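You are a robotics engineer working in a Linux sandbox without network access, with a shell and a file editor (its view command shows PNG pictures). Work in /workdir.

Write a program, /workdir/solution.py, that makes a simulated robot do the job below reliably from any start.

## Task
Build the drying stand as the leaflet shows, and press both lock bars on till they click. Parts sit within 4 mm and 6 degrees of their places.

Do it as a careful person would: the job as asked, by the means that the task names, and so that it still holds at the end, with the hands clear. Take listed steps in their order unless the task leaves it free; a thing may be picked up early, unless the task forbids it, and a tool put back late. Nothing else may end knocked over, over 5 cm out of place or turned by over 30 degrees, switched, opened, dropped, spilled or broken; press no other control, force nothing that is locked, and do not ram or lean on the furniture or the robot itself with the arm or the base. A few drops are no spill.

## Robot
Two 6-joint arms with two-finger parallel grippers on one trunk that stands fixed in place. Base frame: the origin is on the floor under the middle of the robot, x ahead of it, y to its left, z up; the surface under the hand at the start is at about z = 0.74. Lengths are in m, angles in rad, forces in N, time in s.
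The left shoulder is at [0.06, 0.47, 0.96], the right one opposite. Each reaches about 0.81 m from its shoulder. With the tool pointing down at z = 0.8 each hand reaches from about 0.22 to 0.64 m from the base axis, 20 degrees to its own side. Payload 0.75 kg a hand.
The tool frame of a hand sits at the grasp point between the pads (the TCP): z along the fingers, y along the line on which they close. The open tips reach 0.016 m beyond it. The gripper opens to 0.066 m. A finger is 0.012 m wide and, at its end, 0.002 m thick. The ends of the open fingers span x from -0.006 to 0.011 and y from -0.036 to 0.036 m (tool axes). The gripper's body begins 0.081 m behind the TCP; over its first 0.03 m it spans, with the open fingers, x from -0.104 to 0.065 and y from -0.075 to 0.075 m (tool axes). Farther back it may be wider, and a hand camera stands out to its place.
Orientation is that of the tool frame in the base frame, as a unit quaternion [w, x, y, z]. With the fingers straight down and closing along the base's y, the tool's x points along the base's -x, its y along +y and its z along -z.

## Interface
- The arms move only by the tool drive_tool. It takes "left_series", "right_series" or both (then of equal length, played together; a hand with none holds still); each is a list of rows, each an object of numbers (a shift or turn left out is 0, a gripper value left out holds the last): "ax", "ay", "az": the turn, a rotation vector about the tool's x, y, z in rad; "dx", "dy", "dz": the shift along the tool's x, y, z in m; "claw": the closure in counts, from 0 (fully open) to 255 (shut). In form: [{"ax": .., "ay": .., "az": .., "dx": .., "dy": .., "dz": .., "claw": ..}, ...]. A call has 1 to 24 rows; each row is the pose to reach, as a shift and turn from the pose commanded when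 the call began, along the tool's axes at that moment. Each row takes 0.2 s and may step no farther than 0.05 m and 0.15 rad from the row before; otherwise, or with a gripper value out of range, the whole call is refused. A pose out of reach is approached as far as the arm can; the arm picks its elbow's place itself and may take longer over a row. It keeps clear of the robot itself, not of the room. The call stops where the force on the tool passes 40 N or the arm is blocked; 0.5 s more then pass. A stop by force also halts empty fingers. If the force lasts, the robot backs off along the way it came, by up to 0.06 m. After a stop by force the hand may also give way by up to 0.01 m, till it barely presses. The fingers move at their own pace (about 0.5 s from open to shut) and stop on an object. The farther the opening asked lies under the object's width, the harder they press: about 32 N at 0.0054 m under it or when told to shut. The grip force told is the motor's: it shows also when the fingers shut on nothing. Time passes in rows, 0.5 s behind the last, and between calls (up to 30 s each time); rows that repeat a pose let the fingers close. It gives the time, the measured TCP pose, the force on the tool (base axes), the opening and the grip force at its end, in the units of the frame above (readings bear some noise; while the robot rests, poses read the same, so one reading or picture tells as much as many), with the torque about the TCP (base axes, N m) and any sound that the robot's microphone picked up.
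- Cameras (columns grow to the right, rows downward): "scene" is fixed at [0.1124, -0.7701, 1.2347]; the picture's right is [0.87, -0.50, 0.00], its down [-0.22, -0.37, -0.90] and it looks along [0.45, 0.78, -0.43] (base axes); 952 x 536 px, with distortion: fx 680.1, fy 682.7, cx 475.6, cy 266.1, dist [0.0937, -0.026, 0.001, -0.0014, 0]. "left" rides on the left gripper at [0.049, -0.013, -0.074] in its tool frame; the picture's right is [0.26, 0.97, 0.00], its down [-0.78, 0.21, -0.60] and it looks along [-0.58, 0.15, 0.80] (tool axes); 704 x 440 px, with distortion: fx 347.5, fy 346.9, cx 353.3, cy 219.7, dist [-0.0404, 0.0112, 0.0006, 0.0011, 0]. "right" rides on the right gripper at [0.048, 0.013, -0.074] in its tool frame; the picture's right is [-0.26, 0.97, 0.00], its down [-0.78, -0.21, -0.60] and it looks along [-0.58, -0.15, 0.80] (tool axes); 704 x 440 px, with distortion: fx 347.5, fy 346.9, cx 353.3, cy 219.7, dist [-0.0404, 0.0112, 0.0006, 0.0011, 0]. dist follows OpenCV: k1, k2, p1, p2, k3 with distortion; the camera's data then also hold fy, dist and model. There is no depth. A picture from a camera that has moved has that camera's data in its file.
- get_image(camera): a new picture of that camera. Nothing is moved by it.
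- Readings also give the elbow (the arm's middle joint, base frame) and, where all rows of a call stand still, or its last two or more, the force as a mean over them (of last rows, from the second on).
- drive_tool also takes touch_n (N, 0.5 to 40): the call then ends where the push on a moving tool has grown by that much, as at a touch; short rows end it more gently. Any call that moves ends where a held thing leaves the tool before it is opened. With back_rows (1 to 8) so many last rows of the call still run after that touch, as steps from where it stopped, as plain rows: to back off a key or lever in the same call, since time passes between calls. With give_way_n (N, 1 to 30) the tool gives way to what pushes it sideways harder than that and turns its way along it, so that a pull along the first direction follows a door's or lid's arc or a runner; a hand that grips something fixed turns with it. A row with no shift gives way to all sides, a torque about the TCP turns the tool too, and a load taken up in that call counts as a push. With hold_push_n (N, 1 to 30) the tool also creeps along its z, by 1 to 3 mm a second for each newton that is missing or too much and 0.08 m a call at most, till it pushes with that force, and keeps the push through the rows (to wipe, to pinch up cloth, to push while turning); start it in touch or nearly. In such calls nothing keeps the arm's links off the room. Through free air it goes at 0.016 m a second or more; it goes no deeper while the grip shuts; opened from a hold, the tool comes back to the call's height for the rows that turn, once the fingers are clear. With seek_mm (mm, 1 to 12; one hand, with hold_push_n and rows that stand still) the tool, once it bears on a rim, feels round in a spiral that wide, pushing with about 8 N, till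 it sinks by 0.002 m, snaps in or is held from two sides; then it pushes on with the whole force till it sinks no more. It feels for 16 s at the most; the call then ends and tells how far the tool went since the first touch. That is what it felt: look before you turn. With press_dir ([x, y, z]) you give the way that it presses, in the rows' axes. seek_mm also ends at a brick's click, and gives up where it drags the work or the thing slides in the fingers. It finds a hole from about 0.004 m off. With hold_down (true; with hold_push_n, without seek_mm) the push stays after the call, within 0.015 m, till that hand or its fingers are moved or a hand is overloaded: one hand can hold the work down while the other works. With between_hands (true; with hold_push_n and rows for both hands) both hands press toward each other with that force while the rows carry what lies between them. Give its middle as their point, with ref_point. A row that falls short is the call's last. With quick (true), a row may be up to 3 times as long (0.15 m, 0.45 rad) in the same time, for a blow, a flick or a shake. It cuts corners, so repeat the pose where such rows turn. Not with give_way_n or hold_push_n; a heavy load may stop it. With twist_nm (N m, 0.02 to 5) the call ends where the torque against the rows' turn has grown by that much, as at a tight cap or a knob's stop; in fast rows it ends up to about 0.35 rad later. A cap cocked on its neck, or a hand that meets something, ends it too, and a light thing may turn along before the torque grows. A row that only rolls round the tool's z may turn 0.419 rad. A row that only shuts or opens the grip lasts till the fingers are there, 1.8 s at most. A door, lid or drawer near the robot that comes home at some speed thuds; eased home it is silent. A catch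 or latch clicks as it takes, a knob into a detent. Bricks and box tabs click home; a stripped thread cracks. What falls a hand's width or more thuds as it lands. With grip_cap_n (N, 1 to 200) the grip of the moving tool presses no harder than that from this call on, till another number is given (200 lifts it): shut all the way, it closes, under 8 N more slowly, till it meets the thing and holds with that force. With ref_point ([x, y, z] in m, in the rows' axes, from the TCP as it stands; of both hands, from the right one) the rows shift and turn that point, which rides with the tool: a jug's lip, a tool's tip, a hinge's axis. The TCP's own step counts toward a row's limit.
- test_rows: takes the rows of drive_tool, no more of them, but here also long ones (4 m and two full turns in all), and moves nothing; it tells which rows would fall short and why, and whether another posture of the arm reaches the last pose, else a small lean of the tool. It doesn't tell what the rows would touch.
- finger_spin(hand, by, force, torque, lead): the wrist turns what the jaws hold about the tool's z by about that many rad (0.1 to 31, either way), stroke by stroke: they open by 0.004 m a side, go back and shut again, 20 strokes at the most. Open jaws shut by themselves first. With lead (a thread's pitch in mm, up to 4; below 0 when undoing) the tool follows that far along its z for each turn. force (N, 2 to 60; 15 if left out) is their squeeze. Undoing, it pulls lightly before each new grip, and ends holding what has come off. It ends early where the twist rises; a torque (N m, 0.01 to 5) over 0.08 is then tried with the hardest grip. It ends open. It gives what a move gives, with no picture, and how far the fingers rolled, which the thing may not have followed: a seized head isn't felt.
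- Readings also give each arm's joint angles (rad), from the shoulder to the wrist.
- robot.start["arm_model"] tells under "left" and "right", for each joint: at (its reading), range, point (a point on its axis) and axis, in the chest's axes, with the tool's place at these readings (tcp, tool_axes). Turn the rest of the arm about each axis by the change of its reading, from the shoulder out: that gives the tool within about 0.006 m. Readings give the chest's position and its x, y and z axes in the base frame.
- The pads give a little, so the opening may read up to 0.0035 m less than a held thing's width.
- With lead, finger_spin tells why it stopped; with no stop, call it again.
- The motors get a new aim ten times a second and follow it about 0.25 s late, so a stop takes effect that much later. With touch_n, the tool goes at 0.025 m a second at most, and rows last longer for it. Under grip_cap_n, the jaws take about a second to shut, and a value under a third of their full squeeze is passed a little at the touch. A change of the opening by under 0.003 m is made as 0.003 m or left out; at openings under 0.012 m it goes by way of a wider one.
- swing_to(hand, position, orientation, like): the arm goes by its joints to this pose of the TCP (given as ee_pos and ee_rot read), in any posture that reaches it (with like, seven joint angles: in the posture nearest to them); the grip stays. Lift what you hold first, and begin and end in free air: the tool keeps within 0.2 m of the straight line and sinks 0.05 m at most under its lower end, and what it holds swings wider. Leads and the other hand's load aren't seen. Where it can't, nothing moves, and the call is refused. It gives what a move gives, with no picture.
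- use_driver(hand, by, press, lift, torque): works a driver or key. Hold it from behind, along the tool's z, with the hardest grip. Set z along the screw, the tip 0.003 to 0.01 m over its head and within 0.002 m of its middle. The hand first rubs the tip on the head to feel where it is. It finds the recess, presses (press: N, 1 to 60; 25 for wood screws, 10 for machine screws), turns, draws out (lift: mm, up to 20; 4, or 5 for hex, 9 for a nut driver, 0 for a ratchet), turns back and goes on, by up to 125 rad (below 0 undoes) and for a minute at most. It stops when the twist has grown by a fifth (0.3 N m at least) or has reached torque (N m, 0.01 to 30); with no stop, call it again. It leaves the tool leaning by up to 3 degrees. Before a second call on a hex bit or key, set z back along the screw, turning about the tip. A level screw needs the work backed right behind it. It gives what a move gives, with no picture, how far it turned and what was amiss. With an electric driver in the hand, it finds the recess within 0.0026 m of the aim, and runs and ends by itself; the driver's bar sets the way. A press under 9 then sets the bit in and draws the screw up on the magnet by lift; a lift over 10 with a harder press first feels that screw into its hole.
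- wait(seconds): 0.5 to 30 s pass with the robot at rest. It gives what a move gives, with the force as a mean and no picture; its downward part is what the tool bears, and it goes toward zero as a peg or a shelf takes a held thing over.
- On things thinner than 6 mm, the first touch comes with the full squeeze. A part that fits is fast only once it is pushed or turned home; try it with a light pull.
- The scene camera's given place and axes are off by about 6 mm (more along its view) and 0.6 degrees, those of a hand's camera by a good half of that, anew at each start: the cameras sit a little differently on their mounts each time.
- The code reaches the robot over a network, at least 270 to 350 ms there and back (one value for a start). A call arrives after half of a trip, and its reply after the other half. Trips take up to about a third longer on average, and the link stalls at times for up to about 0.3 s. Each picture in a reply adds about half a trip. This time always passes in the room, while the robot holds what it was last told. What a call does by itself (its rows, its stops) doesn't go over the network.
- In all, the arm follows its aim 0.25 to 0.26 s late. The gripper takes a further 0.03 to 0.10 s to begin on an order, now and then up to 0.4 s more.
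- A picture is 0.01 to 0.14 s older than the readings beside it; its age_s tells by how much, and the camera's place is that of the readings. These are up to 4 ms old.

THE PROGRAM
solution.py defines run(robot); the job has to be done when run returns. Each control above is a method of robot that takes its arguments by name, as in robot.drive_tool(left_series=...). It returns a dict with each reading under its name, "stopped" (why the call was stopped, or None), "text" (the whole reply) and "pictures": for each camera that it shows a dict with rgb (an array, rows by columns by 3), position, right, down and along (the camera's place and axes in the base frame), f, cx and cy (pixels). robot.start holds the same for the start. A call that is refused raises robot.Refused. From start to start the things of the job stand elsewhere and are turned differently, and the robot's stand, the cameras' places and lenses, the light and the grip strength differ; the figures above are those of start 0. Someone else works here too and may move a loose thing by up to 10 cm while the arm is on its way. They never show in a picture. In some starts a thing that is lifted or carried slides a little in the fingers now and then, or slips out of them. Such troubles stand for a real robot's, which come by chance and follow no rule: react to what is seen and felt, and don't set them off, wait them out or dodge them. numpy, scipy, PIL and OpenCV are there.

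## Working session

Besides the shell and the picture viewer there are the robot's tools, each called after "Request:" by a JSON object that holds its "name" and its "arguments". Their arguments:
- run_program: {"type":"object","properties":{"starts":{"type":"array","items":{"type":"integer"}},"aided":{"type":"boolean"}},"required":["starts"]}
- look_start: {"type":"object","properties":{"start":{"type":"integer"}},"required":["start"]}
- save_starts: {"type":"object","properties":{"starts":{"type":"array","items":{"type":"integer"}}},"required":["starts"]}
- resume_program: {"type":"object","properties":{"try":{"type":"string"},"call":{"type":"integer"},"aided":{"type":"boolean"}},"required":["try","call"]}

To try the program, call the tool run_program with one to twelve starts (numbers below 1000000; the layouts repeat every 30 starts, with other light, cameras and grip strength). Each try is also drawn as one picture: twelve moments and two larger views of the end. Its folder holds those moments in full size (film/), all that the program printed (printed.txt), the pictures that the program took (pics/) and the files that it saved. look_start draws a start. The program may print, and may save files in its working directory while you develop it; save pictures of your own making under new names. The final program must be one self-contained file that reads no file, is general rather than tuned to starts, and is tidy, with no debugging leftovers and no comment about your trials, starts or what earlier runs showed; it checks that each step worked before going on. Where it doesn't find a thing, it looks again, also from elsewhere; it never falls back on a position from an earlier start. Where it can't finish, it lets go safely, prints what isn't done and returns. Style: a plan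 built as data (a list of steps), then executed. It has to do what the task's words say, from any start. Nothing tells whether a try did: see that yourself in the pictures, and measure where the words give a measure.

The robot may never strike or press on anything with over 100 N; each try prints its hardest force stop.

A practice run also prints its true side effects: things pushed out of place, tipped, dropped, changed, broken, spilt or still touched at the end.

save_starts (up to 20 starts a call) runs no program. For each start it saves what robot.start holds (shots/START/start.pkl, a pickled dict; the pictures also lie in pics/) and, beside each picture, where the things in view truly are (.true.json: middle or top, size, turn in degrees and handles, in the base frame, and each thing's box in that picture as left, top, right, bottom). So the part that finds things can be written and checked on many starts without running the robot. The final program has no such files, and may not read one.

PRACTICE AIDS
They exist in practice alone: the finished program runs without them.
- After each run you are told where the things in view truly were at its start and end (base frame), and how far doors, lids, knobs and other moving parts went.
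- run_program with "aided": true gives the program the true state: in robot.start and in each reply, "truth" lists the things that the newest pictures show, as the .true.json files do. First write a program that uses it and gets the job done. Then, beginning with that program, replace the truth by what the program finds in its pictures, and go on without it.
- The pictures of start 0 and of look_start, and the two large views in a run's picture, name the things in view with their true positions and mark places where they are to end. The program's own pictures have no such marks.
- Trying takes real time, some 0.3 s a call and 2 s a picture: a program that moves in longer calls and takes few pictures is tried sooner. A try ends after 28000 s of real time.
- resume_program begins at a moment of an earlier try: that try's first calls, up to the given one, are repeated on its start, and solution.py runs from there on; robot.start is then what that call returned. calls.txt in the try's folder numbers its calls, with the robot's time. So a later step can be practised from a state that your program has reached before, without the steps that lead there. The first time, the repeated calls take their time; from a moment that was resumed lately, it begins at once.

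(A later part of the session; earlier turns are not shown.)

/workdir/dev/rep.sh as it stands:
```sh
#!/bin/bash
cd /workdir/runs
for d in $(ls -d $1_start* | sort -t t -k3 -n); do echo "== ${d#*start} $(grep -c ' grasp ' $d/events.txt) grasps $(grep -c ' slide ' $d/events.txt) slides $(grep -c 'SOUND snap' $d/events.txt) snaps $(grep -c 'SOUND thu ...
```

Request:
{"name": "run_program", "arguments": {"starts": [2,4,7,8,9,14,24,27,25,0], "aided": true}}

```text
start 2: the program ran to its end; ended at 1587 s after 642 calls; force stops 0; side effects: none; picture: runs/025_start2/film.png
truly, at the start (base frame, m): bamboo stand base middle [0.483, -0.04, 0.758], turned -90.0 degrees; drip tray middle [0.318, -0.04, 0.76], turned -88.0 degrees; stand upright middle [0.326, -0.248, 0.752], turned 2.0 degrees; stand upright middle [0.522, -0.248, 0.752], turned 2.0 degrees; bamboo rail middle [0.403, 0.219, 0.756], turned 0.0 degrees; bamboo rail middle [0.403, 0.185, 0.756], turned 0.0 degrees; bamboo rail middle [0.403, 0.151, 0.756], turned 0.0 degrees; bamboo rail middle [0.403, 0.117, 0.756], turned 0.0 degrees; lock bar middle [0.318, 0.076, 0.753], turned -90.0 degrees; lock bar middle [0.318, -0.156, 0.753], turned -90.0 degrees; stand parts board middle [0.423, -0.04, 0.748], turned -90.0 degrees; yellow t-shirt middle [0.471, 0.4, 0.772], its own corners (two of the hem, then the upper outer ends) [[0.392, 0.395, 0.741], [0.464, 0.404, 0.741], [0.52, 0.301, 0.741], [0.416, 0.476, 0.741]], the middle of its top edge [0.555, 0.377, 0.745], 20% lying open
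truly, at the end (base frame, m): bamboo stand base middle [0.483, -0.04, 0.758], turned -90.0 degrees; drip tray middle [0.483, -0.039, 0.779], turned -90.0 degrees; stand upright middle [0.483, -0.138, 0.835], turned 90.0 degrees; stand upright middle [0.483, 0.06, 0.834], turned -90.0 degrees; bamboo rail middle [0.531, -0.037, 0.9], turned 90.0 degrees; bamboo rail middle [0.436, -0.039, 0.9], turned -90.0 degrees; bamboo rail middle [0.467, -0.037, 0.9], turned -90.0 degrees; bamboo rail middle [0.499, -0.038, 0.9], turned -90.0 degrees; lock bar middle [0.478, 0.046, 0.913], turned 89.0 degrees; lock bar middle [0.318, -0.156, 0.753], turned -90.0 degrees; yellow t-shirt middle [0.471, 0.4, 0.772], its own corners (two of the hem, then the upper outer ends) [[0.392, 0.395, 0.741], [0.464, 0.404, 0.741], [0.52, 0.301, 0.741], [0.416, 0.476, 0.741]], the middle of its top edge [0.555, 0.377, 0.745], 20% lying open

start 4: the program ran to its end; ended at 1030 s after 439 calls; force stops 0; side effects: none; picture: runs/025_start4/film.png
truly, at the start (base frame, m): bamboo stand base middle [0.533, 0.06, 0.758], turned -90.0 degrees; drip tray middle [0.368, 0.06, 0.76], turned -88.0 degrees; stand upright middle [0.375, -0.148, 0.752], turned 2.0 degrees; stand upright middle [0.571, -0.148, 0.752], turned 2.0 degrees; bamboo rail middle [0.453, 0.319, 0.756], turned 0.0 degrees; bamboo rail middle [0.453, 0.285, 0.756], turned 0.0 degrees; bamboo rail middle [0.453, 0.251, 0.756], turned 0.0 degrees; bamboo rail middle [0.453, 0.217, 0.756], turned 0.0 degrees; lock bar middle [0.368, 0.176, 0.753], turned -90.0 degrees; lock bar middle [0.368, -0.056, 0.753], turned -90.0 degrees; stand parts board middle [0.473, 0.06, 0.748], turned -90.0 degrees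; yellow t-shirt middle [0.521, 0.499, 0.772], its own corners (two of the hem, then the upper outer ends) [[0.442, 0.495, 0.741], [0.514, 0.503, 0.741], [0.57, 0.401, 0.741], [0.466, 0.576, 0.741]], the middle of its top edge [0.605, 0.477, 0.745], 20% lying open; blue mailer right front ear middle [0.509, -0.034, 0.541], turned to -0.0 degrees (shut 90.0, open 0.0)
truly, at the end (base frame, m): bamboo stand base middle [0.533, 0.06, 0.758], turned -90.0 degrees; drip tray middle [0.534, 0.06, 0.779], turned -90.0 degrees; stand upright middle [0.533, -0.04, 0.835], turned 90.0 degrees; stand upright middle [0.533, 0.16, 0.834], turned -90.0 degrees; bamboo rail middle [0.517, 0.061, 0.9], turned 90.0 degrees; bamboo rail middle [0.549, 0.06, 0.9], turned -90.0 degrees; bamboo rail middle [0.485, 0.058, 0.9], turned 90.0 degrees; bamboo rail middle [0.581, 0.059, 0.9], turned -90.0 degrees; lock bar middle [0.533, 0.161, 0.916], turned -90.0 degrees; lock bar middle [0.533, -0.04, 0.916], turned -90.0 degrees; yellow t-shirt middle [0.521, 0.499, 0.772], its own corners (two of the hem, then the upper outer ends) [[0.442, 0.495, 0.741], [0.514, 0.503, 0.741], [0.57, 0.401, 0.741], [0.466, 0.576, 0.741]], the middle of its top edge [0.605, 0.477, 0.745], 20% lying open
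truly, parts that move: blue mailer right front ear turns from 90 (shut) to 0 (open) degrees: -0 at the start, -0 to -0 on the way, -0 at the end; blue mailer front wall turns from 90 (shut) to 0 (open) degrees: 0 at the start, 0 to 0 on the way, 0 at the end; blue mailer right inner wall turns from 90 (shut) to 0 (open) degrees: 0 at the start, 0 to 0 on the way, 0 at the end; blue mailer right wall top turns from 90 (shut) to 0 (open) degrees: 0 at the start, 0 to 0 on the way, 0 at the end; blue mailer right outer wall turns from 90 (shut) to 0 (open) degrees: 0 at the start, 0 to 0 on the way, 0 at the end; blue mailer right back ear turns from 90 (shut) to 0 (open) degrees: 0 at the start, 0 to 0 on the way, 0 at the end

start 7: the program ran to its end; ended at 1757 s after 813 calls; force stops 0; side effects: none; picture: runs/025_start7/film.png
truly, at the start (base frame, m): bamboo stand base middle [0.483, -0.14, 0.758], turned -90.0 degrees; drip tray middle [0.318, -0.14, 0.76], turned -88.0 degrees; stand upright middle [0.326, -0.348, 0.752], turned 2.0 degrees; stand upright middle [0.522, -0.348, 0.752], turned 2.0 degrees; bamboo rail middle [0.403, 0.119, 0.756], turned 0.0 degrees; bamboo rail middle [0.403, 0.085, 0.756], turned 0.0 degrees; bamboo rail middle [0.403, 0.051, 0.756], turned 0.0 degrees; bamboo rail middle [0.403, 0.017, 0.756], turned 0.0 degrees; lock bar middle [0.318, -0.024, 0.753], turned -90.0 degrees; lock bar middle [0.318, -0.256, 0.753], turned -90.0 degrees; stand parts board middle [0.423, -0.14, 0.748], turned -90.0 degrees; yellow t-shirt middle [0.471, 0.3, 0.772], its own corners (two of the hem, then the upper outer ends) [[0.392, 0.295, 0.741], [0.464, 0.304, 0.741], [0.52, 0.201, 0.741], [0.416, 0.376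, 0.741]], the middle of its top edge [0.555, 0.277, 0.745], 20% lying open
truly, at the end (base frame, m): bamboo stand base middle [0.483, -0.14, 0.758], turned -90.0 degrees; drip tray middle [0.483, -0.14, 0.779], turned 90.0 degrees; stand upright middle [0.483, -0.241, 0.835], turned 90.0 degrees; stand upright middle [0.484, -0.04, 0.834], turned 90.0 degrees; bamboo rail middle [0.435, -0.139, 0.9], turned -90.0 degrees; bamboo rail middle [0.467, -0.14, 0.9], turned 90.0 degrees; bamboo rail middle [0.499, -0.14, 0.9], turned 90.0 degrees; bamboo rail middle [0.531, -0.14, 0.9], turned 90.0 degrees; lock bar middle [0.578, -0.345, 0.753], turned -15.0 degrees; lock bar middle [0.319, -0.256, 0.753], turned -90.0 degrees; yellow t-shirt middle [0.471, 0.3, 0.772], its own corners (two of the hem, then the upper outer ends) [[0.392, 0.295, 0.741], [0.464, 0.304, 0.741], [0.52, 0.201, 0.741], [0.416, 0.376, 0.741]], the middle of its top edge [0.555, 0.277, 0.745], 20% lying open; stand parts board middle [0.423, -0.14, 0.748], turned -90.0 degrees; folded yellow t-shirt middle [0.498, 0.561, 0.771], turned -89.0 degrees; folded yellow t-shirt middle [0.508, 0.565, 0.75], turned -91.0 degrees

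start 8: the program ran to its end; ended at 2391 s after 832 calls; force stops 0; side effects: none; picture: runs/025_start8/film.png
truly, at the start (base frame, m): bamboo stand base middle [0.483, 0.01, 0.758], turned -90.0 degrees; drip tray middle [0.318, 0.01, 0.76], turned -88.0 degrees; stand upright middle [0.325, -0.198, 0.752], turned 2.0 degrees; stand upright middle [0.521, -0.198, 0.752], turned 2.0 degrees; bamboo rail middle [0.403, 0.269, 0.756], turned 0.0 degrees; bamboo rail middle [0.403, 0.235, 0.756], turned 0.0 degrees; bamboo rail middle [0.403, 0.201, 0.756], turned 0.0 degrees; bamboo rail middle [0.403, 0.167, 0.756], turned 0.0 degrees; lock bar middle [0.318, 0.126, 0.753], turned -90.0 degrees; lock bar middle [0.318, -0.106, 0.753], turned -90.0 degrees; stand parts board middle [0.423, 0.01, 0.748], turned -90.0 degrees; yellow t-shirt middle [0.471, 0.449, 0.772], its own corners (two of the hem, then the upper outer ends) [[0.392, 0.445, 0.741], [0.464, 0.453, 0.741], [0.52, 0.351, 0.741], [0.416, 0.526, 0.741]], the middle of its top edge [0.555, 0.427, 0.745], 20% lying open; drying stand leaflet middle [0.757, 0.056, 0.873], turned -89.0 degrees
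truly, at the end (base frame, m): bamboo stand base middle [0.483, 0.011, 0.758], turned -90.0 degrees; drip tray middle [0.484, 0.011, 0.779], turned -90.0 degrees; stand upright middle [0.483, 0.111, 0.834], turned -90.0 degrees; stand upright middle [0.483, -0.09, 0.835], turned 90.0 degrees; bamboo rail middle [0.531, 0.012, 0.9], turned 90.0 degrees; bamboo rail middle [0.499, 0.011, 0.9], turned 90.0 degrees; bamboo rail middle [0.435, 0.01, 0.9], turned -90.0 degrees; bamboo rail middle [0.467, 0.013, 0.9], turned -90.0 degrees; lock bar middle [0.483, 0.111, 0.916], turned -89.0 degrees; lock bar middle [0.483, -0.09, 0.916], turned -90.0 degrees; yellow t-shirt middle [0.471, 0.449, 0.772], its own corners (two of the hem, then the upper outer ends) [[0.392, 0.445, 0.741], [0.464, 0.453, 0.741], [0.52, 0.351, 0.741], [0.416, 0.526, 0.741]], the middle of its top edge [0.555, 0.427, 0.745], 20% lying open

start 9: the program ran to its end; ended at 1015 s after 438 calls; force stops 0; side effects: none; picture: runs/025_start9/film.png
truly, at the start (base frame, m): bamboo stand base middle [0.483, -0.04, 0.758], turned -90.0 degrees; drip tray middle [0.318, -0.04, 0.76], turned -88.0 degrees; stand upright middle [0.325, -0.248, 0.752], turned 2.0 degrees; stand upright middle [0.521, -0.248, 0.752], turned 2.0 degrees; bamboo rail middle [0.403, 0.219, 0.756], turned 0.0 degrees; bamboo rail middle [0.403, 0.185, 0.756], turned 0.0 degrees; bamboo rail middle [0.403, 0.151, 0.756], turned 0.0 degrees; bamboo rail middle [0.403, 0.117, 0.756], turned 0.0 degrees; lock bar middle [0.318, 0.076, 0.753], turned -90.0 degrees; lock bar middle [0.318, -0.156, 0.753], turned -90.0 degrees; stand parts board middle [0.423, -0.04, 0.748], turned -90.0 degrees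; yellow t-shirt middle [0.471, 0.399, 0.772], its own corners (two of the hem, then the upper outer ends) [[0.392, 0.395, 0.741], [0.464, 0.403, 0.741], [0.52, 0.301, 0.741], [0.416, 0.476, 0.741]], the middle of its top edge [0.555, 0.377, 0.745], 20% lying open; drying stand leaflet middle [0.753, 0.051, 0.873], turned -95.0 degrees
truly, at the end (base frame, m): bamboo stand base middle [0.483, -0.04, 0.758], turned -90.0 degrees; drip tray middle [0.482, -0.041, 0.779], turned -90.0 degrees; stand upright middle [0.483, -0.14, 0.834], turned 90.0 degrees; stand upright middle [0.483, 0.06, 0.835], turned -90.0 degrees; bamboo rail middle [0.531, -0.041, 0.9], turned 90.0 degrees; bamboo rail middle [0.435, -0.041, 0.9], turned -90.0 degrees; bamboo rail middle [0.467, -0.041, 0.9], turned -90.0 degrees; bamboo rail middle [0.499, -0.041, 0.9], turned -90.0 degrees; lock bar middle [0.483, 0.06, 0.916], turned -90.0 degrees; lock bar middle [0.483, -0.14, 0.916], turned -90.0 degrees; yellow t-shirt middle [0.471, 0.399, 0.772], its own corners (two of the hem, then the upper outer ends) [[0.392, 0.395, 0.741], [0.464, 0.403, 0.741], [0.52, 0.301, 0.741], [0.416, 0.476, 0.741]], the middle of its top edge [0.555, 0.377, 0.745], 20% lying open
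truly, parts that move: blue mailer right front ear turns from 90 (shut) to 0 (open) degrees: -0 at the start, -0 to -0 on the way, -0 at the end; blue mailer right outer wall turns from 90 (shut) to 0 (open) degrees: 0 at the start, 0 to 0 on the way, 0 at the end; blue mailer right inner wall turns from 90 (shut) to 0 (open) degrees: 0 at the start, 0 to 0 on the way, 0 at the end

start 14: the program ran to its end; ended at 1167 s after 477 calls; force stops 0; side effects: none; picture: runs/025_start14/film.png
truly, at the start (base frame, m): bamboo stand base middle [0.486, -0.09, 0.758], turned -90.0 degrees; drip tray middle [0.321, -0.089, 0.76], turned -88.0 degrees; stand upright middle [0.328, -0.297, 0.752], turned 2.0 degrees; stand upright middle [0.524, -0.298, 0.752], turned 2.0 degrees; bamboo rail middle [0.407, 0.169, 0.756], turned 0.0 degrees; bamboo rail middle [0.407, 0.135, 0.756], turned 0.0 degrees; bamboo rail middle [0.407, 0.101, 0.756], turned 0.0 degrees; bamboo rail middle [0.407, 0.067, 0.756], turned 0.0 degrees; lock bar middle [0.322, 0.027, 0.753], turned -90.0 degrees; lock bar middle [0.321, -0.205, 0.753], turned -90.0 degrees; stand parts board middle [0.426, -0.09, 0.748], turned -90.0 degrees; yellow t-shirt middle [0.471, 0.349, 0.772], its own corners (two of the hem, then the upper outer ends) [[0.392, 0.345, 0.741], [0.464, 0.353, 0.741], [0.52, 0.251, 0.741], [0.416, 0.426, 0.741]], the middle of its top edge [0.555, 0.327, 0.745], 20% lying open; drying stand leaflet middle [0.765, -0.149, 0.873], turned -94.0 degrees
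truly, at the end (base frame, m): bamboo stand base middle [0.486, -0.09, 0.758], turned -90.0 degrees; drip tray middle [0.487, -0.09, 0.779], turned 90.0 degrees; stand upright middle [0.487, 0.01, 0.834], turned 89.0 degrees; stand upright middle [0.485, -0.19, 0.834], turned 89.0 degrees; bamboo rail middle [0.502, -0.091, 0.9], turned -90.0 degrees; bamboo rail middle [0.438, -0.089, 0.9], turned -90.0 degrees; bamboo rail middle [0.47, -0.091, 0.9], turned -90.0 degrees; bamboo rail middle [0.534, -0.092, 0.9], turned 90.0 degrees; lock bar middle [0.485, -0.19, 0.916], turned -91.0 degrees; lock bar middle [0.487, 0.01, 0.916], turned 89.0 degrees; yellow t-shirt middle [0.471, 0.349, 0.772], its own corners (two of the hem, then the upper outer ends) [[0.392, 0.345, 0.741], [0.464, 0.353, 0.741], [0.52, 0.251, 0.741], [0.416, 0.426, 0.741]], the middle of its top edge [0.555, 0.327, 0.745], 20% lying open; stand parts board middle [0.426, -0.09, 0.748], turned -90.0 degrees

start 24: the program ran to its end; ended at 849 s after 352 calls; force stops 0; side effects: none; picture: runs/025_start24/film.png
truly, at the start (base frame, m): bamboo stand base middle [0.483, 0.06, 0.758], turned -90.0 degrees; drip tray middle [0.318, 0.06, 0.76], turned -88.0 degrees; stand upright middle [0.325, -0.148, 0.752], turned 2.0 degrees; stand upright middle [0.521, -0.148, 0.752], turned 2.0 degrees; bamboo rail middle [0.403, 0.319, 0.756], turned 0.0 degrees; bamboo rail middle [0.403, 0.285, 0.756], turned 0.0 degrees; bamboo rail middle [0.403, 0.251, 0.756], turned 0.0 degrees; bamboo rail middle [0.403, 0.217, 0.756], turned 0.0 degrees; lock bar middle [0.318, 0.176, 0.753], turned -90.0 degrees; lock bar middle [0.318, -0.056, 0.753], turned -90.0 degrees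; stand parts board middle [0.423, 0.06, 0.748], turned -90.0 degrees; yellow t-shirt middle [0.471, 0.499, 0.772], its own corners (two of the hem, then the upper outer ends) [[0.392, 0.495, 0.741], [0.464, 0.503, 0.741], [0.52, 0.401, 0.741], [0.416, 0.576, 0.741]], the middle of its top edge [0.555, 0.477, 0.745], 20% lying open; drying stand leaflet middle [0.75, 0.07, 0.873], turned -91.0 degrees
truly, at the end (base frame, m): bamboo stand base middle [0.483, 0.06, 0.758], turned -90.0 degrees; drip tray middle [0.483, 0.061, 0.779], turned -90.0 degrees; stand upright middle [0.483, -0.04, 0.834], turned 90.0 degrees; stand upright middle [0.483, 0.157, 0.835], turned -90.0 degrees; bamboo rail middle [0.497, 0.219, 0.84], turned 92.0 degrees; bamboo rail middle [0.531, 0.062, 0.9], turned 90.0 degrees; bamboo rail middle [0.467, 0.06, 0.9], turned 90.0 degrees; bamboo rail middle [0.403, 0.217, 0.756], turned 0.0 degrees; lock bar middle [0.318, 0.176, 0.753], turned -90.0 degrees; lock bar middle [0.318, -0.056, 0.753], turned -90.0 degrees; yellow t-shirt middle [0.471, 0.499, 0.772], its own corners (two of the hem, then the upper outer ends) [[0.392, 0.495, 0.741], [0.464, 0.503, 0.741], [0.52, 0.401, 0.741], [0.416, 0.576, 0.741]], the middle of its top edge [0.555, 0.477, 0.745], 20% lying open; stand parts board middle [0.423, 0.06, 0.748], turned -90.0 degrees

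start 27: the program ran to its end; ended at 1421 s after 598 calls; force stops 0; side effects: none; picture: runs/025_start27/film.png
truly, at the start (base frame, m): bamboo stand base middle [0.483, -0.09, 0.758], turned -90.0 degrees; drip tray middle [0.318, -0.09, 0.76], turned -88.0 degrees; stand upright middle [0.325, -0.298, 0.752], turned 2.0 degrees; stand upright middle [0.521, -0.298, 0.752], turned 2.0 degrees; bamboo rail middle [0.39, 0.204, 0.748], turned -180.0 degrees; bamboo rail middle [0.403, 0.135, 0.756], turned 0.0 degrees; bamboo rail middle [0.403, 0.101, 0.756], turned 0.0 degrees; bamboo rail middle [0.403, 0.067, 0.756], turned 0.0 degrees; lock bar middle [0.318, 0.026, 0.753], turned -90.0 degrees; lock bar middle [0.318, -0.206, 0.753], turned -90.0 degrees; stand parts board middle [0.423, -0.09, 0.748], turned -90.0 degrees; yellow t-shirt middle [0.471, 0.349, 0.772], its own corners (two of the hem, then the upper outer ends) [[0.392, 0.345, 0.741], [0.464, 0.353, 0.741], [0.52, 0.251, 0.741], [0.416, 0.426, 0.741]], the middle of its top edge [0.555, 0.327, 0.745], 20% lying open
truly, at the end (base frame, m): bamboo stand base middle [0.483, -0.09, 0.758], turned -90.0 degrees; drip tray middle [0.483, -0.09, 0.779], turned 90.0 degrees; stand upright middle [0.483, 0.01, 0.834], turned 90.0 degrees; stand upright middle [0.482, -0.19, 0.834], turned 90.0 degrees; bamboo rail middle [0.467, -0.091, 0.9], turned -90.0 degrees; bamboo rail middle [0.435, -0.091, 0.9], turned -90.0 degrees; bamboo rail middle [0.498, -0.091, 0.9], turned -90.0 degrees; bamboo rail middle [0.531, -0.09, 0.9], turned -90.0 degrees; lock bar middle [0.482, -0.19, 0.916], turned -90.0 degrees; lock bar middle [0.483, 0.01, 0.916], turned -90.0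 degrees; yellow t-shirt middle [0.471, 0.349, 0.772], its own corners (two of the hem, then the upper outer ends) [[0.392, 0.345, 0.741], [0.464, 0.353, 0.741], [0.52, 0.251, 0.741], [0.416, 0.426, 0.741]], the middle of its top edge [0.555, 0.327, 0.745], 20% lying open; stand parts board middle [0.423, -0.09, 0.748], turned -90.0 degrees

start 25: the program ran to its end; ended at 1183 s after 454 calls; force stops 0; side effects: none; picture: runs/025_start25/film.png
truly, at the start (base frame, m): bamboo stand base middle [0.538, 0.02, 0.758], turned 153.0 degrees; drip tray middle [0.318, 0.01, 0.76], turned -88.0 degrees; stand upright middle [0.325, -0.198, 0.752], turned 2.0 degrees; stand upright middle [0.521, -0.198, 0.752], turned 2.0 degrees; bamboo rail middle [0.403, 0.269, 0.756], turned 0.0 degrees; bamboo rail middle [0.403, 0.235, 0.756], turned 0.0 degrees; bamboo rail middle [0.403, 0.201, 0.756], turned 0.0 degrees; bamboo rail middle [0.403, 0.167, 0.756], turned 0.0 degrees; lock bar middle [0.318, 0.126, 0.753], turned -90.0 degrees; lock bar middle [0.318, -0.106, 0.753], turned -90.0 degrees; yellow t-shirt middle [0.471, 0.449, 0.772], its own corners (two of the hem, then the upper outer ends) [[0.392, 0.445, 0.741], [0.464, 0.453, 0.741], [0.52, 0.351, 0.741], [0.416, 0.526, 0.741]], the middle of its top edge [0.555, 0.427, 0.745], 20% lying open; stand parts board middle [0.423, 0.01, 0.748], turned -90.0 degrees
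truly, at the end (base frame, m): bamboo stand base middle [0.339, 0.002, 0.758], turned -179.0 degrees; drip tray middle [0.339, 0.002, 0.779], turned 1.0 degrees; stand upright middle [0.239, 0.001, 0.834], turned 1.0 degrees; stand upright middle [0.439, 0.003, 0.834], turned 1.0 degrees; bamboo rail middle [0.34, -0.046, 0.9], turned -179.0 degrees; bamboo rail middle [0.34, 0.018, 0.9], turned -179.0 degrees; bamboo rail middle [0.339, -0.014, 0.9], turned -179.0 degrees; bamboo rail middle [0.34, 0.05, 0.9], turned -179.0 degrees; lock bar middle [0.439, 0.003, 0.916], turned 1.0 degrees; lock bar middle [0.239, 0.001, 0.916], turned -179.0 degrees; yellow t-shirt middle [0.471, 0.449, 0.772], its own corners (two of the hem, then the upper outer ends) [[0.392, 0.445, 0.741], [0.464, 0.453, 0.741], [0.52, 0.351, 0.741], [0.416, 0.526, 0.741]], the middle of its top edge [0.555, 0.427, 0.745], 20% lying open

start 0: the program ran to its end; ended at 1097 s after 437 calls; force stops 0; side effects: none; picture: runs/025_start0/film.png
truly, at the start (base frame, m): bamboo stand base middle [0.583, -0.09, 0.758], turned -90.0 degrees; drip tray middle [0.418, -0.09, 0.76], turned -88.0 degrees; stand upright middle [0.425, -0.298, 0.752], turned 2.0 degrees; stand upright middle [0.621, -0.298, 0.752], turned 2.0 degrees; bamboo rail middle [0.503, 0.169, 0.756], turned 0.0 degrees; bamboo rail middle [0.503, 0.135, 0.756], turned 0.0 degrees; bamboo rail middle [0.503, 0.101, 0.756], turned 0.0 degrees; bamboo rail middle [0.503, 0.067, 0.756], turned 0.0 degrees; lock bar middle [0.418, 0.026, 0.753], turned -90.0 degrees; lock bar middle [0.418, -0.206, 0.753], turned -90.0 degrees; yellow t-shirt middle [0.571, 0.349, 0.772], its own corners (two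 of the hem, then the upper outer ends) [[0.492, 0.345, 0.741], [0.564, 0.353, 0.741], [0.62, 0.251, 0.741], [0.516, 0.426, 0.741]], the middle of its top edge [0.655, 0.327, 0.745], 20% lying open; stand parts board middle [0.523, -0.09, 0.748], turned -90.0 degrees
truly, at the end (base frame, m): bamboo stand base middle [0.555, -0.077, 0.758], turned -104.0 degrees; drip tray middle [0.555, -0.078, 0.779], turned -103.0 degrees; stand upright middle [0.578, 0.02, 0.834], turned 77.0 degrees; stand upright middle [0.532, -0.174, 0.834], turned 76.0 degrees; bamboo rail middle [0.508, -0.067, 0.9], turned -104.0 degrees; bamboo rail middle [0.54, -0.072, 0.9], turned -104.0 degrees; bamboo rail middle [0.571, -0.082, 0.9], turned -104.0 degrees; bamboo rail middle [0.602, -0.088, 0.9], turned 76.0 degrees; lock bar middle [0.578, 0.02, 0.916], turned -103.0 degrees; lock bar middle [0.531, -0.213, 0.753], turned -104.0 degrees; yellow t-shirt middle [0.571, 0.349, 0.772], its own corners (two of the hem, then the upper outer ends) [[0.492, 0.345, 0.741], [0.564, 0.353, 0.741], [0.62, 0.251, 0.741], [0.516, 0.426, 0.741]], the middle of its top edge [0.655, 0.327, 0.745], 20% lying open
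truly, parts that move: blue mailer right inner wall turns from 90 (shut) to 0 (open) degrees: 0 at the start, 0 to 0 on the way, 0 at the end
```

```bash
cd /workdir/dev && ./rep.sh 025 14; wc -l src/*
```

```text
== 0 12 grasps 0 slides 1 snaps 1 thuds Not done: set lock c437 L107 t1097
      1 inject upright
      1 stand upright 2 in its slot: the upright is not between the fingers
      1 inject bar
      1 set lock bar 2 on its pegs: the bar is not between the fingers
      9 set lock bar 2 on its pegs: no hand can bring the bar to its place
      1 Not done: set lock bar 2 on its pegs; press both lock bars till they click; look the stand over
== 2 21 grasps 2 slides 0 snaps 2 thuds Not done: set lock c642 L149 t1587
      1 inject upright
      1 stand upright 2 in its slot: the upright is not between the fingers
      1 stand upright 2 in its slot: no hand can bring the upright to its place
      1 stand upright 2 in its slot: the upright is not where it was
      1 inject rail
      1 lay rail 1 into its notches: the rail is not between the fingers
      1 inject rail
      1 lay rail 3 into its notches: the rail is not between the fingers
      1 inject bar
      1 set lock bar 1 on its pegs: the bar is not between the fingers
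      1 inject bar
      1 set lock bar 1 on its pegs: the bar is not between the fingers
      2 set lock bar 1 on its pegs: the fingers did not get down beside the bar
      1 Not done: set lock bar 1 on its pegs; set lock bar 2 on its pegs; press both lock bars till they click
== 4 14 grasps 1 slides 2 snaps 2 thuds The stand is built c439 L97 t1030
      1 stand upright 2 in its slot: the upright is not between the fingers
      1 inject rail
      1 lay rail 2 into its notches: the rail is not between the fingers
      1 inject rail
      1 lay rail 3 into its notches: the rail is not between the fingers
== 7 15 grasps 0 slides 0 snaps 1 thuds Not done: stand up c813 L177 t1757
      1 inject upright
      1 stand upright 1 in its slot: the upright is not between the fingers
      1 inject bar
      1 set lock bar 1 on its pegs: the bar is not between the fingers
      1 set lock bar 1 on its pegs: the bar does not go in
      1 inject bar
      1 empty the right hand: the bar is not between the fingers
      3 set lock bar 1 on its pegs: the bar does not go in
      8 stand upright 2 in its slot: the upright sits badly under other parts
      1 Not done: stand upright 2 in its slot; set lock bar 1 on its pegs; set lock bar 2 on its pegs; press both lock bars till they clic
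== 8 19 grasps 3 slides 2 snaps 1 thuds The stand is built c832 L202 t2391
      1 inject upright
      1 stand upright 1 in its slot: the upright is not between the fingers
      1 inject rail
      1 lay rail 3 into its notches: the rail is not between the fingers
      1 inject rail
      1 lay rail 4 into its notches: the rail is not between the fingers
      1 lay rail 4 into its notches: no hand can bring the rail to its place
      1 lay rail 4 into its notches: the rail is not where it was
== 9 15 grasps 1 slides 2 snaps 3 thuds The stand is built c438 L96 t1015
      1 inject rail
      1 lay rail 2 into its notches: the rail is not between the fingers
      1 inject bar
      1 set lock bar 1 on its pegs: the bar is not between the fingers
      1 inject bar
      1 set lock bar 1 on its pegs: the bar is not between the fingers
== 14 15 grasps 0 slides 2 snaps 3 thuds The stand is built c477 L103 t1166
      1 inject tray
      1 lay the tray into the base: the tray is not between the fingers
      1 inject rail
      1 lay rail 2 into its notches: the rail is not between the fingers
      1 lay rail 2 into its notches: the right arm has no free way
      1 inject rail
      1 lay rail 2 into its notches: the rail is not between the fingers
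      1 inject bar
      1 set lock bar 1 on its pegs: the bar is not between the fingers
      1 inject bar
      1 set lock bar 1 on its pegs: the bar is not between the fingers
== 24 12 grasps 1 slides 0 snaps 1 thuds Not done: stand up c352 L80 t849
      1 inject rail
      1 lay rail 3 into its notches: the rail is not between the fingers
      1 inject rail
      1 lay rail 3 into its notches: the rail is not between the fingers
      1 lay rail 3 into its notches: the rail is not where it was
      1 lay rail 3 into its notches: the left arm has no free way
      8 stand upright 2 in its slot: the upright sits badly under other parts
      1 Not done: stand upright 2 in its slot; lay rail 3 into its notches; lay rail 4 into its notches; set lock bar 1 on its pegs; set l
== 25 14 grasps 0 slides 2 snaps 0 thuds The stand is built c454 L104 t1183
      1 stand upright 2 in its slot: the upright is not where it was
      1 inject upright
      1 stand upright 2 in its slot: the upright is not between the fingers
      1 inject bar
      1 set lock bar 1 on its pegs: the bar is not between the fingers
== 27 15 grasps 0 slides 2 snaps 0 thuds The stand is built c598 L132 t1421
      1 inject rail
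      1 lay rail 1 into its notches: the rail is not between the fingers
      1 lay rail 1 into its notches: the rail is not where it was
      3 lay rail 1 into its notches: no hand can bring the rail to its place
      1 inject rail
      1 lay rail 2 into its notches: the rail is not between the fingers
      1 lay rail 1 into its notches: the rail does not go in
      1 inject bar
      1 set lock bar 1 on its pegs: the bar is not between the fingers
      1 inject bar
      1 set lock bar 1 on its pegs: the bar is not between the fingers
   133 src/a_geom.py
   259 src/b_shapes.py
    92 src/c_filter.py
   232 src/d_vision.py
   168 src/e_kin.py
   441 src/f_world.py
    97 src/g_space.py
   115 src/h_rig.py
   396 src/i_plan.py
   356 src/j_hands.py
   214 src/k_job.py
  2503 total
```

```bash
cd /workdir/dev && cat build.sh && cat src/a_geom.py src/b_shapes.py src/c_filter.py
```

```text
#!/bin/bash
# build.sh [final] | build.sh [extra dev file]
cd /workdir/dev
if [ "$1" = final ]; then cat src/[a-x]_*.py > ../solution.py; else cat src/[a-x]_*.py rec.py $1 > ../solution.py; fi
python -c "import ast;ast.parse(open('/workdir/solution.py').read())"; wc -l ../solution.py
"""Builds the drying stand: tray, two uprights, four rails, two lock bars.

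The poses of the parts, the cameras and the arms' reading errors are kept in
one Kalman filter that is fed by matching the parts' outlines to pictures.
The job is a list of steps (PLAN, at the end); each step is looked at before
it is done and checked afterwards.
"""
import collections
import itertools

import cv2
import numpy as np
from scipy.spatial import ConvexHull
from scipy.spatial.distance import cdist
from scipy.spatial.transform import Rotation

cv2.setNumThreads(1)

MM = 0.001
DEG = np.pi / 180
TABLE_Z = 0.74
UP = np.array([0.0, 0.0, 1.0])
IDENTITY = np.eye(4)


# --------------------------------------------------------------------------
# Poses (4 x 4 matrices, or stacks of them) and twists (shift, turn)
# --------------------------------------------------------------------------

def shift(x=0.0, y=0.0, z=0.0):
    pose = np.zeros(np.broadcast(x, y, z).shape + (4, 4)) + IDENTITY
    pose[..., 0, 3], pose[..., 1, 3], pose[..., 2, 3] = x, y, z
    return pose


def turn(axis, angle):
    i, j = {"x": (1, 2), "y": (2, 0), "z": (0, 1)}[axis]
    pose = np.zeros(np.shape(angle) + (4, 4)) + IDENTITY
    pose[..., i, i] = pose[..., j, j] = np.cos(angle)
    pose[..., j, i] = np.sin(angle)
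    pose[..., i, j] = -pose[..., j, i]
    return pose


def invert(pose):
    inverse = pose.copy()
    inverse[..., :3, :3] = pose[..., :3, :3].swapaxes(-1, -2)
    inverse[..., :3, 3:] = -inverse[..., :3, :3] @ pose[..., :3, 3:]
    return inverse


def products(*factors):
    """All products of one pose from each factor, as one stack of poses."""
    poses = IDENTITY[None]
    for factor in factors:
        poses = (poses[:, None] @ np.reshape(factor, (-1, 4, 4))).reshape(-1, 4, 4)
    return poses


def batches(array, size=10000):
    return np.array_split(array, 1 + len(array) // size)


def degrees(*values):
    return np.radians(np.hstack(values))


def from_twist(twist):
    pose = shift(*twist[:3])
    pose[:3, :3] = cv2.Rodrigues(np.array(twist[3:], float))[0]
    return pose


def to_twist(pose):
    return np.r_[pose[:3, 3], cv2.Rodrigues(pose[:3, :3].copy())[0].ravel()]


def apply(pose, points):
    if pose.ndim > 2:
        rows = pose[..., :3, :].reshape(-1, 4)
        return (rows[:, :3] @ np.transpose(points) + rows[:, 3:]).reshape(*pose.shape[:-2], 3, len(points)).swapaxes(-1, -2)
    return np.asarray(points, float) @ pose[:3, :3].T + pose[:3, 3]


def adjoint(pose):
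    """Maps a twist in the pose's own axes to one about the world's origin."""
    out = np.zeros((6, 6))
    out[:3, :3] = out[3:, 3:] = pose[:3, :3]
    out[:3, 3:] = np.cross(pose[:3, 3], pose[:3, :3].T).T
    return out


def between(start, end, share):
    return start @ from_twist(share * to_twist(invert(start) @ end))


def apart(one, other):
    """Distance and angle between two poses."""
    twist = to_twist(invert(one) @ other)
    return np.linalg.norm(twist[:3]), np.linalg.norm(twist[3:])


def heading(pose, axis=0):
    return np.arctan2(pose[1, axis], pose[0, axis])


def wrap(angle):
    return (angle + np.pi) % (2 * np.pi) - np.pi


def unit(vectors):
    return vectors / (np.linalg.norm(vectors, axis=-1, keepdims=True) + 1e-12)


def dot(one, other):
    return (one * other).sum(-1)


def step(value):
    return 0.5 + 0.5 * np.tanh(0.5 * value)


def spread(shifts, turns):
    """Covariance of a twist from its deviations in mm and degrees."""
    return np.diag(np.r_[np.ones(3) * shifts * MM, np.ones(3) * turns * DEG] ** 2)


def own_axes(pose, covariance):
    """A twist's covariance, given along the world's axes, along the pose's."""
    both = np.kron(np.eye(2), pose[:3, :3])
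    return both.T @ covariance @ both


# --------------------------------------------------------------------------
# The parts' shapes
# --------------------------------------------------------------------------

BOARD = np.array([390, 560, 6]) * MM
BASE = np.array([240, 132, 24]) * MM
TRAY = np.array([160, 110, 14]) * MM
HANDLE = np.array([40, 10, 28]) * MM
BAR = np.array([16, 130, 14]) * MM
SLOT_X = 100 * MM
SLOT_DEPTH = 18 * MM
RECESS_DEPTH = 5 * MM
UPRIGHT_THICK = 12 * MM
STEM_WIDTH = 44 * MM
UPRIGHT_TOP = 158 * MM
PEG_HEIGHT = 7 * MM
NOTCH_Z = 144 * MM
NOTCH_Y = np.array([-48, -16, 16, 48]) * MM
RAIL_RADIUS = 5 * MM
KNOB_RADIUS = 8 * MM
SAMPLE_STEP = 1.5 * MM
PROBE_STEP = 12 * MM


def rectangle(length, width, radius=0.0):
    """Counter-clockwise outline, with rounded corners if a radius is given."""
    points = []
    for quarter, signs in enumerate([(1, 1), (-1, 1), (-1, -1), (1, -1)]):
        centre = np.multiply(signs, [length / 2 - radius, width / 2 - radius])
        for angle in (quarter + np.linspace(0, 1, 4 if radius else 1)) * np.pi / 2:
            points.append(centre + radius * np.array([np.cos(angle), np.sin(angle)]))
    return np.array(points)


def lift(outline, height):
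    return np.c_[outline, np.full(len(outline), height)]


def along(start, end, spacing=SAMPLE_STEP):
    count = max(1, round(np.linalg.norm(end - start) / spacing))
    return start + np.outer((np.arange(count) + 0.5) / count, end - start)


def thinning_rank(count):
    """Numbers in [0, 1) such that those below any bound lie evenly spread."""
    return np.arange(count) * 0.6180339887 % 1


class Shape:
    """Edge samples, rods and convex solids of a rigid thing, in its own axes.

    An edge sample holds its point, its tangent, the normals of the two faces
    that meet there and a vector across each of these faces.
    """

    def __init__(self, colour=None, margin=0.0):
        self.colour = colour
        self.margin = margin
        self.edges = np.zeros((0, 6, 3))
        self.is_rim = np.zeros(0, bool)
        self.rods, self.solids = [], []
        self.planes = np.zeros((0, 12, 4))
        self.vertices = np.zeros((0, 3))
        self.probes = np.zeros((0, 3))
        self.middle, self.half, self.radius = np.zeros(3), np.zeros(3), 0.0

    def edge(self, start, end, normals, across, rim=False):
        rest = [unit(end - start), *normals, *across]
        samples = np.array([[point, *rest] for point in along(start, end)])
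        self.edges = np.concatenate([self.edges, samples])
        self.is_rim = np.r_[self.is_rim, np.full(len(samples), rim)]

    def solid(self, points):
        self.solids.append(points)
        hull = ConvexHull(points)
        planes = hull.equations.round(6)
        self.planes = np.concatenate([self.planes, [np.resize(np.unique(planes, axis=0), (12, 4))]])
        self.vertices = np.concatenate([self.vertices, points])
        self.middle = (self.vertices.min(0) + self.vertices.max(0)) / 2
        self.half = self.vertices.max(0) - self.middle
        self.radius = np.linalg.norm(self.vertices - self.middle, axis=1).max()
        probes = [self.probes, points]
        for face, neighbours in enumerate(hull.neighbors):
            for corner, other in enumerate(neighbours):
                if face < other and (planes[face] != planes[other]).any():
                    start, end = points[np.delete(hull.simplices[face], corner)]
                    count = int(min(np.linalg.norm(end - start) / PROBE_STEP, 12))
                    probes.append(np.linspace(start, end, count + 2)[1:-1])
        self.probes = np.concatenate(probes)
        return self

    def box(self, xs, ys, zs, frame=IDENTITY):
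        """A solid between bounds given in mm."""
        return self.solid(apply(frame, np.array(list(itertools.product(xs, ys, zs))) * MM))

    def distance(self, points):
        """A lower bound of the points' distances to the solids; negative within."""
        return (self.planes[..., :3] @ points.T + self.planes[..., 3:]).max(1).min(0)

    def beside(self, points, distance):
        """Which points lie within a distance of the box around the shape."""
        within = np.abs(points - self.middle) < self.half + distance
        return within[..., 0] & within[..., 1] & within[..., 2]

    def slab(self, outline, low, high, frame=IDENTITY):
        return self.solid(apply(frame, np.r_[lift(outline, low), lift(outline, high)]))

    def prism(self, outline, low, high, frame=IDENTITY):
        axis = frame[:3, 2]
        rise = axis * (high - low)
        ring = apply(frame, lift(outline, low))
        for before, start, end in zip(np.roll(ring, 1, 0), ring, np.roll(ring, -1, 0)):
            out, out_before = unit(np.cross([end - start, start - before], axis))
            across = -out * min(30 * MM, np.ptp(ring @ out))
            self.edge(start, end, (-axis, out), (across, rise))
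            self.edge(start + rise, end + rise, (axis, out), (across, -rise))
            if out @ out_before < 0.75:
                self.edge(start, start + rise, (out_before, out), (before - start, end - start))
        return self

    def block(self, size, radius=0.0, low=0.0):
        self.prism(rectangle(*size[:2], radius), low, size[2])
        return self.slab(rectangle(*size[:2], radius)[[0, 3, 4, 7, 8, 11, 12, 15] if radius else ...], low, size[2])

    def pocket(self, outline, height, depth):
        ring = lift(outline, height)
        for start, end in zip(ring, np.roll(ring, -1, 0)):
            out = unit(np.cross(end - start, UP))
            self.edge(start, end, (UP, -out), (out * 10 * MM, -UP * depth), rim=True)

    def rod(self, start, end, radius):
        """A cylinder along x."""
        self.rods.append((start, end, radius))
        angles = np.arange(8) * np.pi / 4
        return self.slab(radius * np.c_[np.cos(angles), np.sin(angles)], start, end, turn("y", np.pi / 2))

    def outline(self, eye):
        """The edges that face an eye, as columns: point, tangent, vector across
        the face within, across the face beyond, difference of their normals,
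        whether the shape ends there, and a rank for thinning."""
        point, tangent, normal_a, normal_b, across_a, across_b = self.edges.transpose(1, 0, 2)
        sees_a, sees_b = dot(normal_a, eye - point) > 0, dot(normal_b, eye - point) > 0
        both = (sees_a & sees_b)[:, None]
        columns = [point, tangent, np.where(sees_a[:, None], across_a, across_b), across_b * both,
                   np.where(self.is_rim[:, None], normal_a, (normal_a - normal_b) * both),
                   ~both[:, 0] & ~self.is_rim, thinning_rank(len(point))]
        parts = [[column[sees_a | sees_b] for column in columns]]
        axis = np.array([1.0, 0.0, 0.0])
        radial = eye * [0, 1, 1]
        toward, side = unit(radial), unit(np.cross(axis, radial))
        for start, end, radius in self.rods:
            near = min(radius / (np.linalg.norm(radial) + 1e-9), 0.9)
            lines = []
            for sign in (1, -1):
                out = radius * (near * toward + sign * np.sqrt(1 - near ** 2) * side)
                lines.append((along(axis * start, axis * end) + out, axis, -2 * out))
            if start * end > 0:
                tip = max(start, end, key=abs)
                bulge = -toward if (eye[0] - tip) * tip > 0 else toward
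                for angle in np.linspace(-0.9, 0.9, 9):
                    out = np.cos(angle) * bulge + np.sin(angle) * side
                    rim = axis * tip + (radius - 1.0 * MM) * out
                    lines.append((rim[None], np.cross(axis, out), -axis * np.sign(tip) * (end - start)))
            for points, direction, across in lines:
                zero = np.zeros_like(points)
                parts.append([points, zero + direction, zero + across, zero, zero,
                              np.ones(len(points), bool), thinning_rank(len(points))])
        return [np.concatenate(column) for column in zip(*parts)]


def base_shape():
    shape = Shape("wood").block(BASE, 8 * MM)
    for side in (1, -1):
        shape.pocket(rectangle(13 * MM, 45 * MM) + [side * SLOT_X, 0], BASE[2], SLOT_DEPTH)
    return shape


def tray_shape():
    shape = Shape("teal").block(TRAY, 8 * MM)
    return shape.slab(rectangle(*HANDLE[:2]), 0, HANDLE[2])


def upright_shape():
    half = [(22, 0), (22, 106), (65, 130), (65, 158)]
    for notch in (48, 16):
        half += [(notch + 8, 158), (notch + 5.5, 155), (notch + 5.5, 144),
                 (notch - 5.5, 144), (notch - 5.5, 155), (notch - 8, 158)]
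    frame = turn("y", np.pi / 2) @ turn("z", np.pi / 2)
    faces = (-UPRIGHT_THICK / 2, UPRIGHT_THICK / 2, frame)

    def mirrored(points):
        return np.r_[points, np.multiply(points, [-1, 1])[::-1]] * MM

    shape = Shape("white").prism(mirrored(half), *faces)
    shape.slab(mirrored(half[:2]), *faces).slab(mirrored(half[1:3] + [(65, 144)]), *faces)
    for middle, width in [(0, 21), (32, 21), (-32, 21), (59.25, 11.5), (-59.25, 11.5)]:
        shape.slab((rectangle(width, 14) + [middle, 150]) * MM, *faces)
    return shape


def rail_shape():
    shape = Shape("wood").rod(-110 * MM, 110 * MM, RAIL_RADIUS)
    return shape.rod(110 * MM, 122 * MM, KNOB_RADIUS).rod(-122 * MM, -110 * MM, KNOB_RADIUS)


def board_shape():
    faces = (rectangle(*BOARD[:2]), -BOARD[2], 0.0)
    return Shape("grey").prism(*faces).slab(*faces)


def cradles_shape():
    """The two rows of blocks on the board that the rails come in."""
    return Shape(margin=4 * MM).box((-94, -82), (143, 273), (0, 12)).box((42, 54), (143, 273), (0, 12))


def finger_shape(side):
    """One finger in the tool's axes, as it stands with the gripper shut."""
    flip = np.array([1, side, 1]) * MM
    tip_front, tip_back, tip_outer = np.array([(7.5, 0.8, 16), (-2.5, 0.8, 16), (7.5, 1.1, 16)]) * flip
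    back, outer = np.array([(-20, 5.07, -40), (19.3, 24.5, -40)]) * flip
    shape = Shape("dark", margin=1.5 * MM)
    pad, ahead, wide = np.array([0.0, -side, 0.0]), np.array([1.0, 0.0, 0.0]), 10 * MM
    shape.edge(tip_front, tip_back, (pad, UP), (-UP * wide, -pad * wide))
    shape.edge(tip_back, 0.3 * tip_back + 0.7 * back, (pad, -ahead), (ahead * wide, -pad * wide))
    shape.edge(tip_outer, 0.4 * tip_outer + 0.6 * outer, (ahead, UP), (pad * wide, -ahead * wide))
    shape.solid(np.array([(7.5, 0.8, 16), (-2.5, 0.8, 16), (7.5, 2, 16), (-2.5, 2, 16),
                          (20, 2, -43), (-21, 5, -43), (20, 25, -43), (-21, 25, -43)]) * flip)
    knuckle = [(20, -43), (28, -49), (32, -56), (31, -63), (20, -82), (-20, -82), (-21, -43)]
    return shape.solid(np.array([(x, y, z) for x, z in knuckle for y in (3, 25)]) * flip)


def hand_shape(mount):
    """The gripper's body, with its camera and the bracket on its back, in the tool's axes."""
    shape = Shape(margin=4 * MM).box((-35, 40), (-71, 71), (-105, -79)).box((-35, 35), (-35, 35), (-225, -105))
    shape.box((-13, 13), (-13, 13), (-20, 0), mount)
    return shape.box((-22, 55), (-22, 22), (-30, 1), shift(-82.5 * MM, 0, -104.5 * MM) @ turn("y", 25 * DEG))


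def link_shapes():
    return [Shape(margin=8 * MM).box(xs, (-35, 35), (-30, 320)) for xs in [(-70, 30), (-28, 28)]]


def trunk_shape():
    shape = Shape(margin=5 * MM).box((-300, 185), (-600, 600), (0, 835))
    return shape.box((0, 125), (405, 535), (835, 1000)).box((0, 125), (-535, -405), (835, 1000))


def surroundings_shape():
    """The table, and the room left to the leaflet behind the board and to what lies beside it."""
    shape = Shape().box((-300, 700), (-900, 900), (-200, -6))
    shape.box((-150, 400), (360, 900), (-6, 62)).box((-150, 400), (-900, -420), (-6, 60))
    leaflet = [(222, -6), (380, 275), (700, 275), (700, -6)]
    return shape.solid(np.array([(x, y, z) for x, z in leaflet for y in (-400, 400)]) * MM)


SHAPES = {"base": base_shape(), "tray": tray_shape(), "upright": upright_shape(), "rail": rail_shape(),
          "bar": Shape("teal").block(BAR), "board": board_shape()}


# --------------------------------------------------------------------------
# The filter: a tree of frames with uncertain poses
# --------------------------------------------------------------------------

class Belief:
    """Mean and covariance of all frames' deviations from their nominal poses."""

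    def __init__(self):
        self.mean = np.zeros(0)
        self.cov = np.zeros((0, 0))

    @property
    def state(self):
        return self.mean.copy(), self.cov.copy()

    @state.setter
    def state(self, state):
        self.mean, self.cov = state[0].copy(), state[1].copy()

    def extend(self, covariance):
        count = len(covariance)
        block = slice(len(self.mean), len(self.mean) + count)
        self.mean = np.pad(self.mean, (0, count))
        self.cov = np.pad(self.cov, (0, count))
        self.cov[block, block] = covariance
        return block

    def substitute(self, block, rows):
        """Makes a block's errors the given linear function of all errors."""
        change = np.eye(len(self.mean))
        change[block] = rows
        self.cov = change @ self.cov @ change.T

    def measure(self, rows, misses, variances):
        gain = self.cov @ rows.T @ np.linalg.inv(rows @ self.cov @ rows.T + np.diag(variances))
        self.mean = self.mean + gain @ misses
        self.cov = self.cov - gain @ rows @ self.cov
        self.cov = (self.cov + self.cov.T) / 2


class Frame:
    """A frame in its parent (or the world): nominal pose times an estimated twist."""

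    def __init__(self, belief, nominal, covariance=np.zeros((0, 0)), parent=None, shape=None):
        self.belief = belief
        self.nominal = nominal
        self.parent = parent
        self.shape = shape
        self.block = belief.extend(covariance)
        self.basis = np.eye(6, len(covariance))

    @property
    def local(self):
        return self.nominal @ from_twist(self.basis @ self.belief.mean[self.block])

    @property
    def pose(self):
        return self.parent.pose @ self.local if self.parent else self.local

    def jacobian(self):
        """The frame's twist about the world's origin for each entry of the belief."""
        rows = self.parent.jacobian() if self.parent else np.zeros((6, len(self.belief.mean)))
        rows[:, self.block] += adjoint(self.pose) @ self.basis
        return rows

    def rows(self, other=None):
        """The same along its own axes, against another frame."""
        return adjoint(invert(self.pose)) @ (self.jacobian() - (other.jacobian() if other else 0))

    def doubt(self, other=None):
        rows = self.rows(other)
        return rows @ self.belief.cov @ rows.T

    def attach(self, parent):
        """Rides with another parent from now on."""
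        pose = self.pose
        self.belief.substitute(self.block, self.rows(parent))
        self.parent = parent
        self.put(pose)

    def put(self, pose, covariance=None):
        """Sets the pose; with a covariance, all that was known of it is forgotten."""
        self.nominal = invert(self.parent.pose) @ pose if self.parent else pose
        self.belief.mean[self.block] = 0
        if covariance is not None:
            self.belief.substitute(self.block, 0)
            self.loosen(covariance)

    def loosen(self, covariance):
        self.belief.cov[self.block, self.block] += covariance
```

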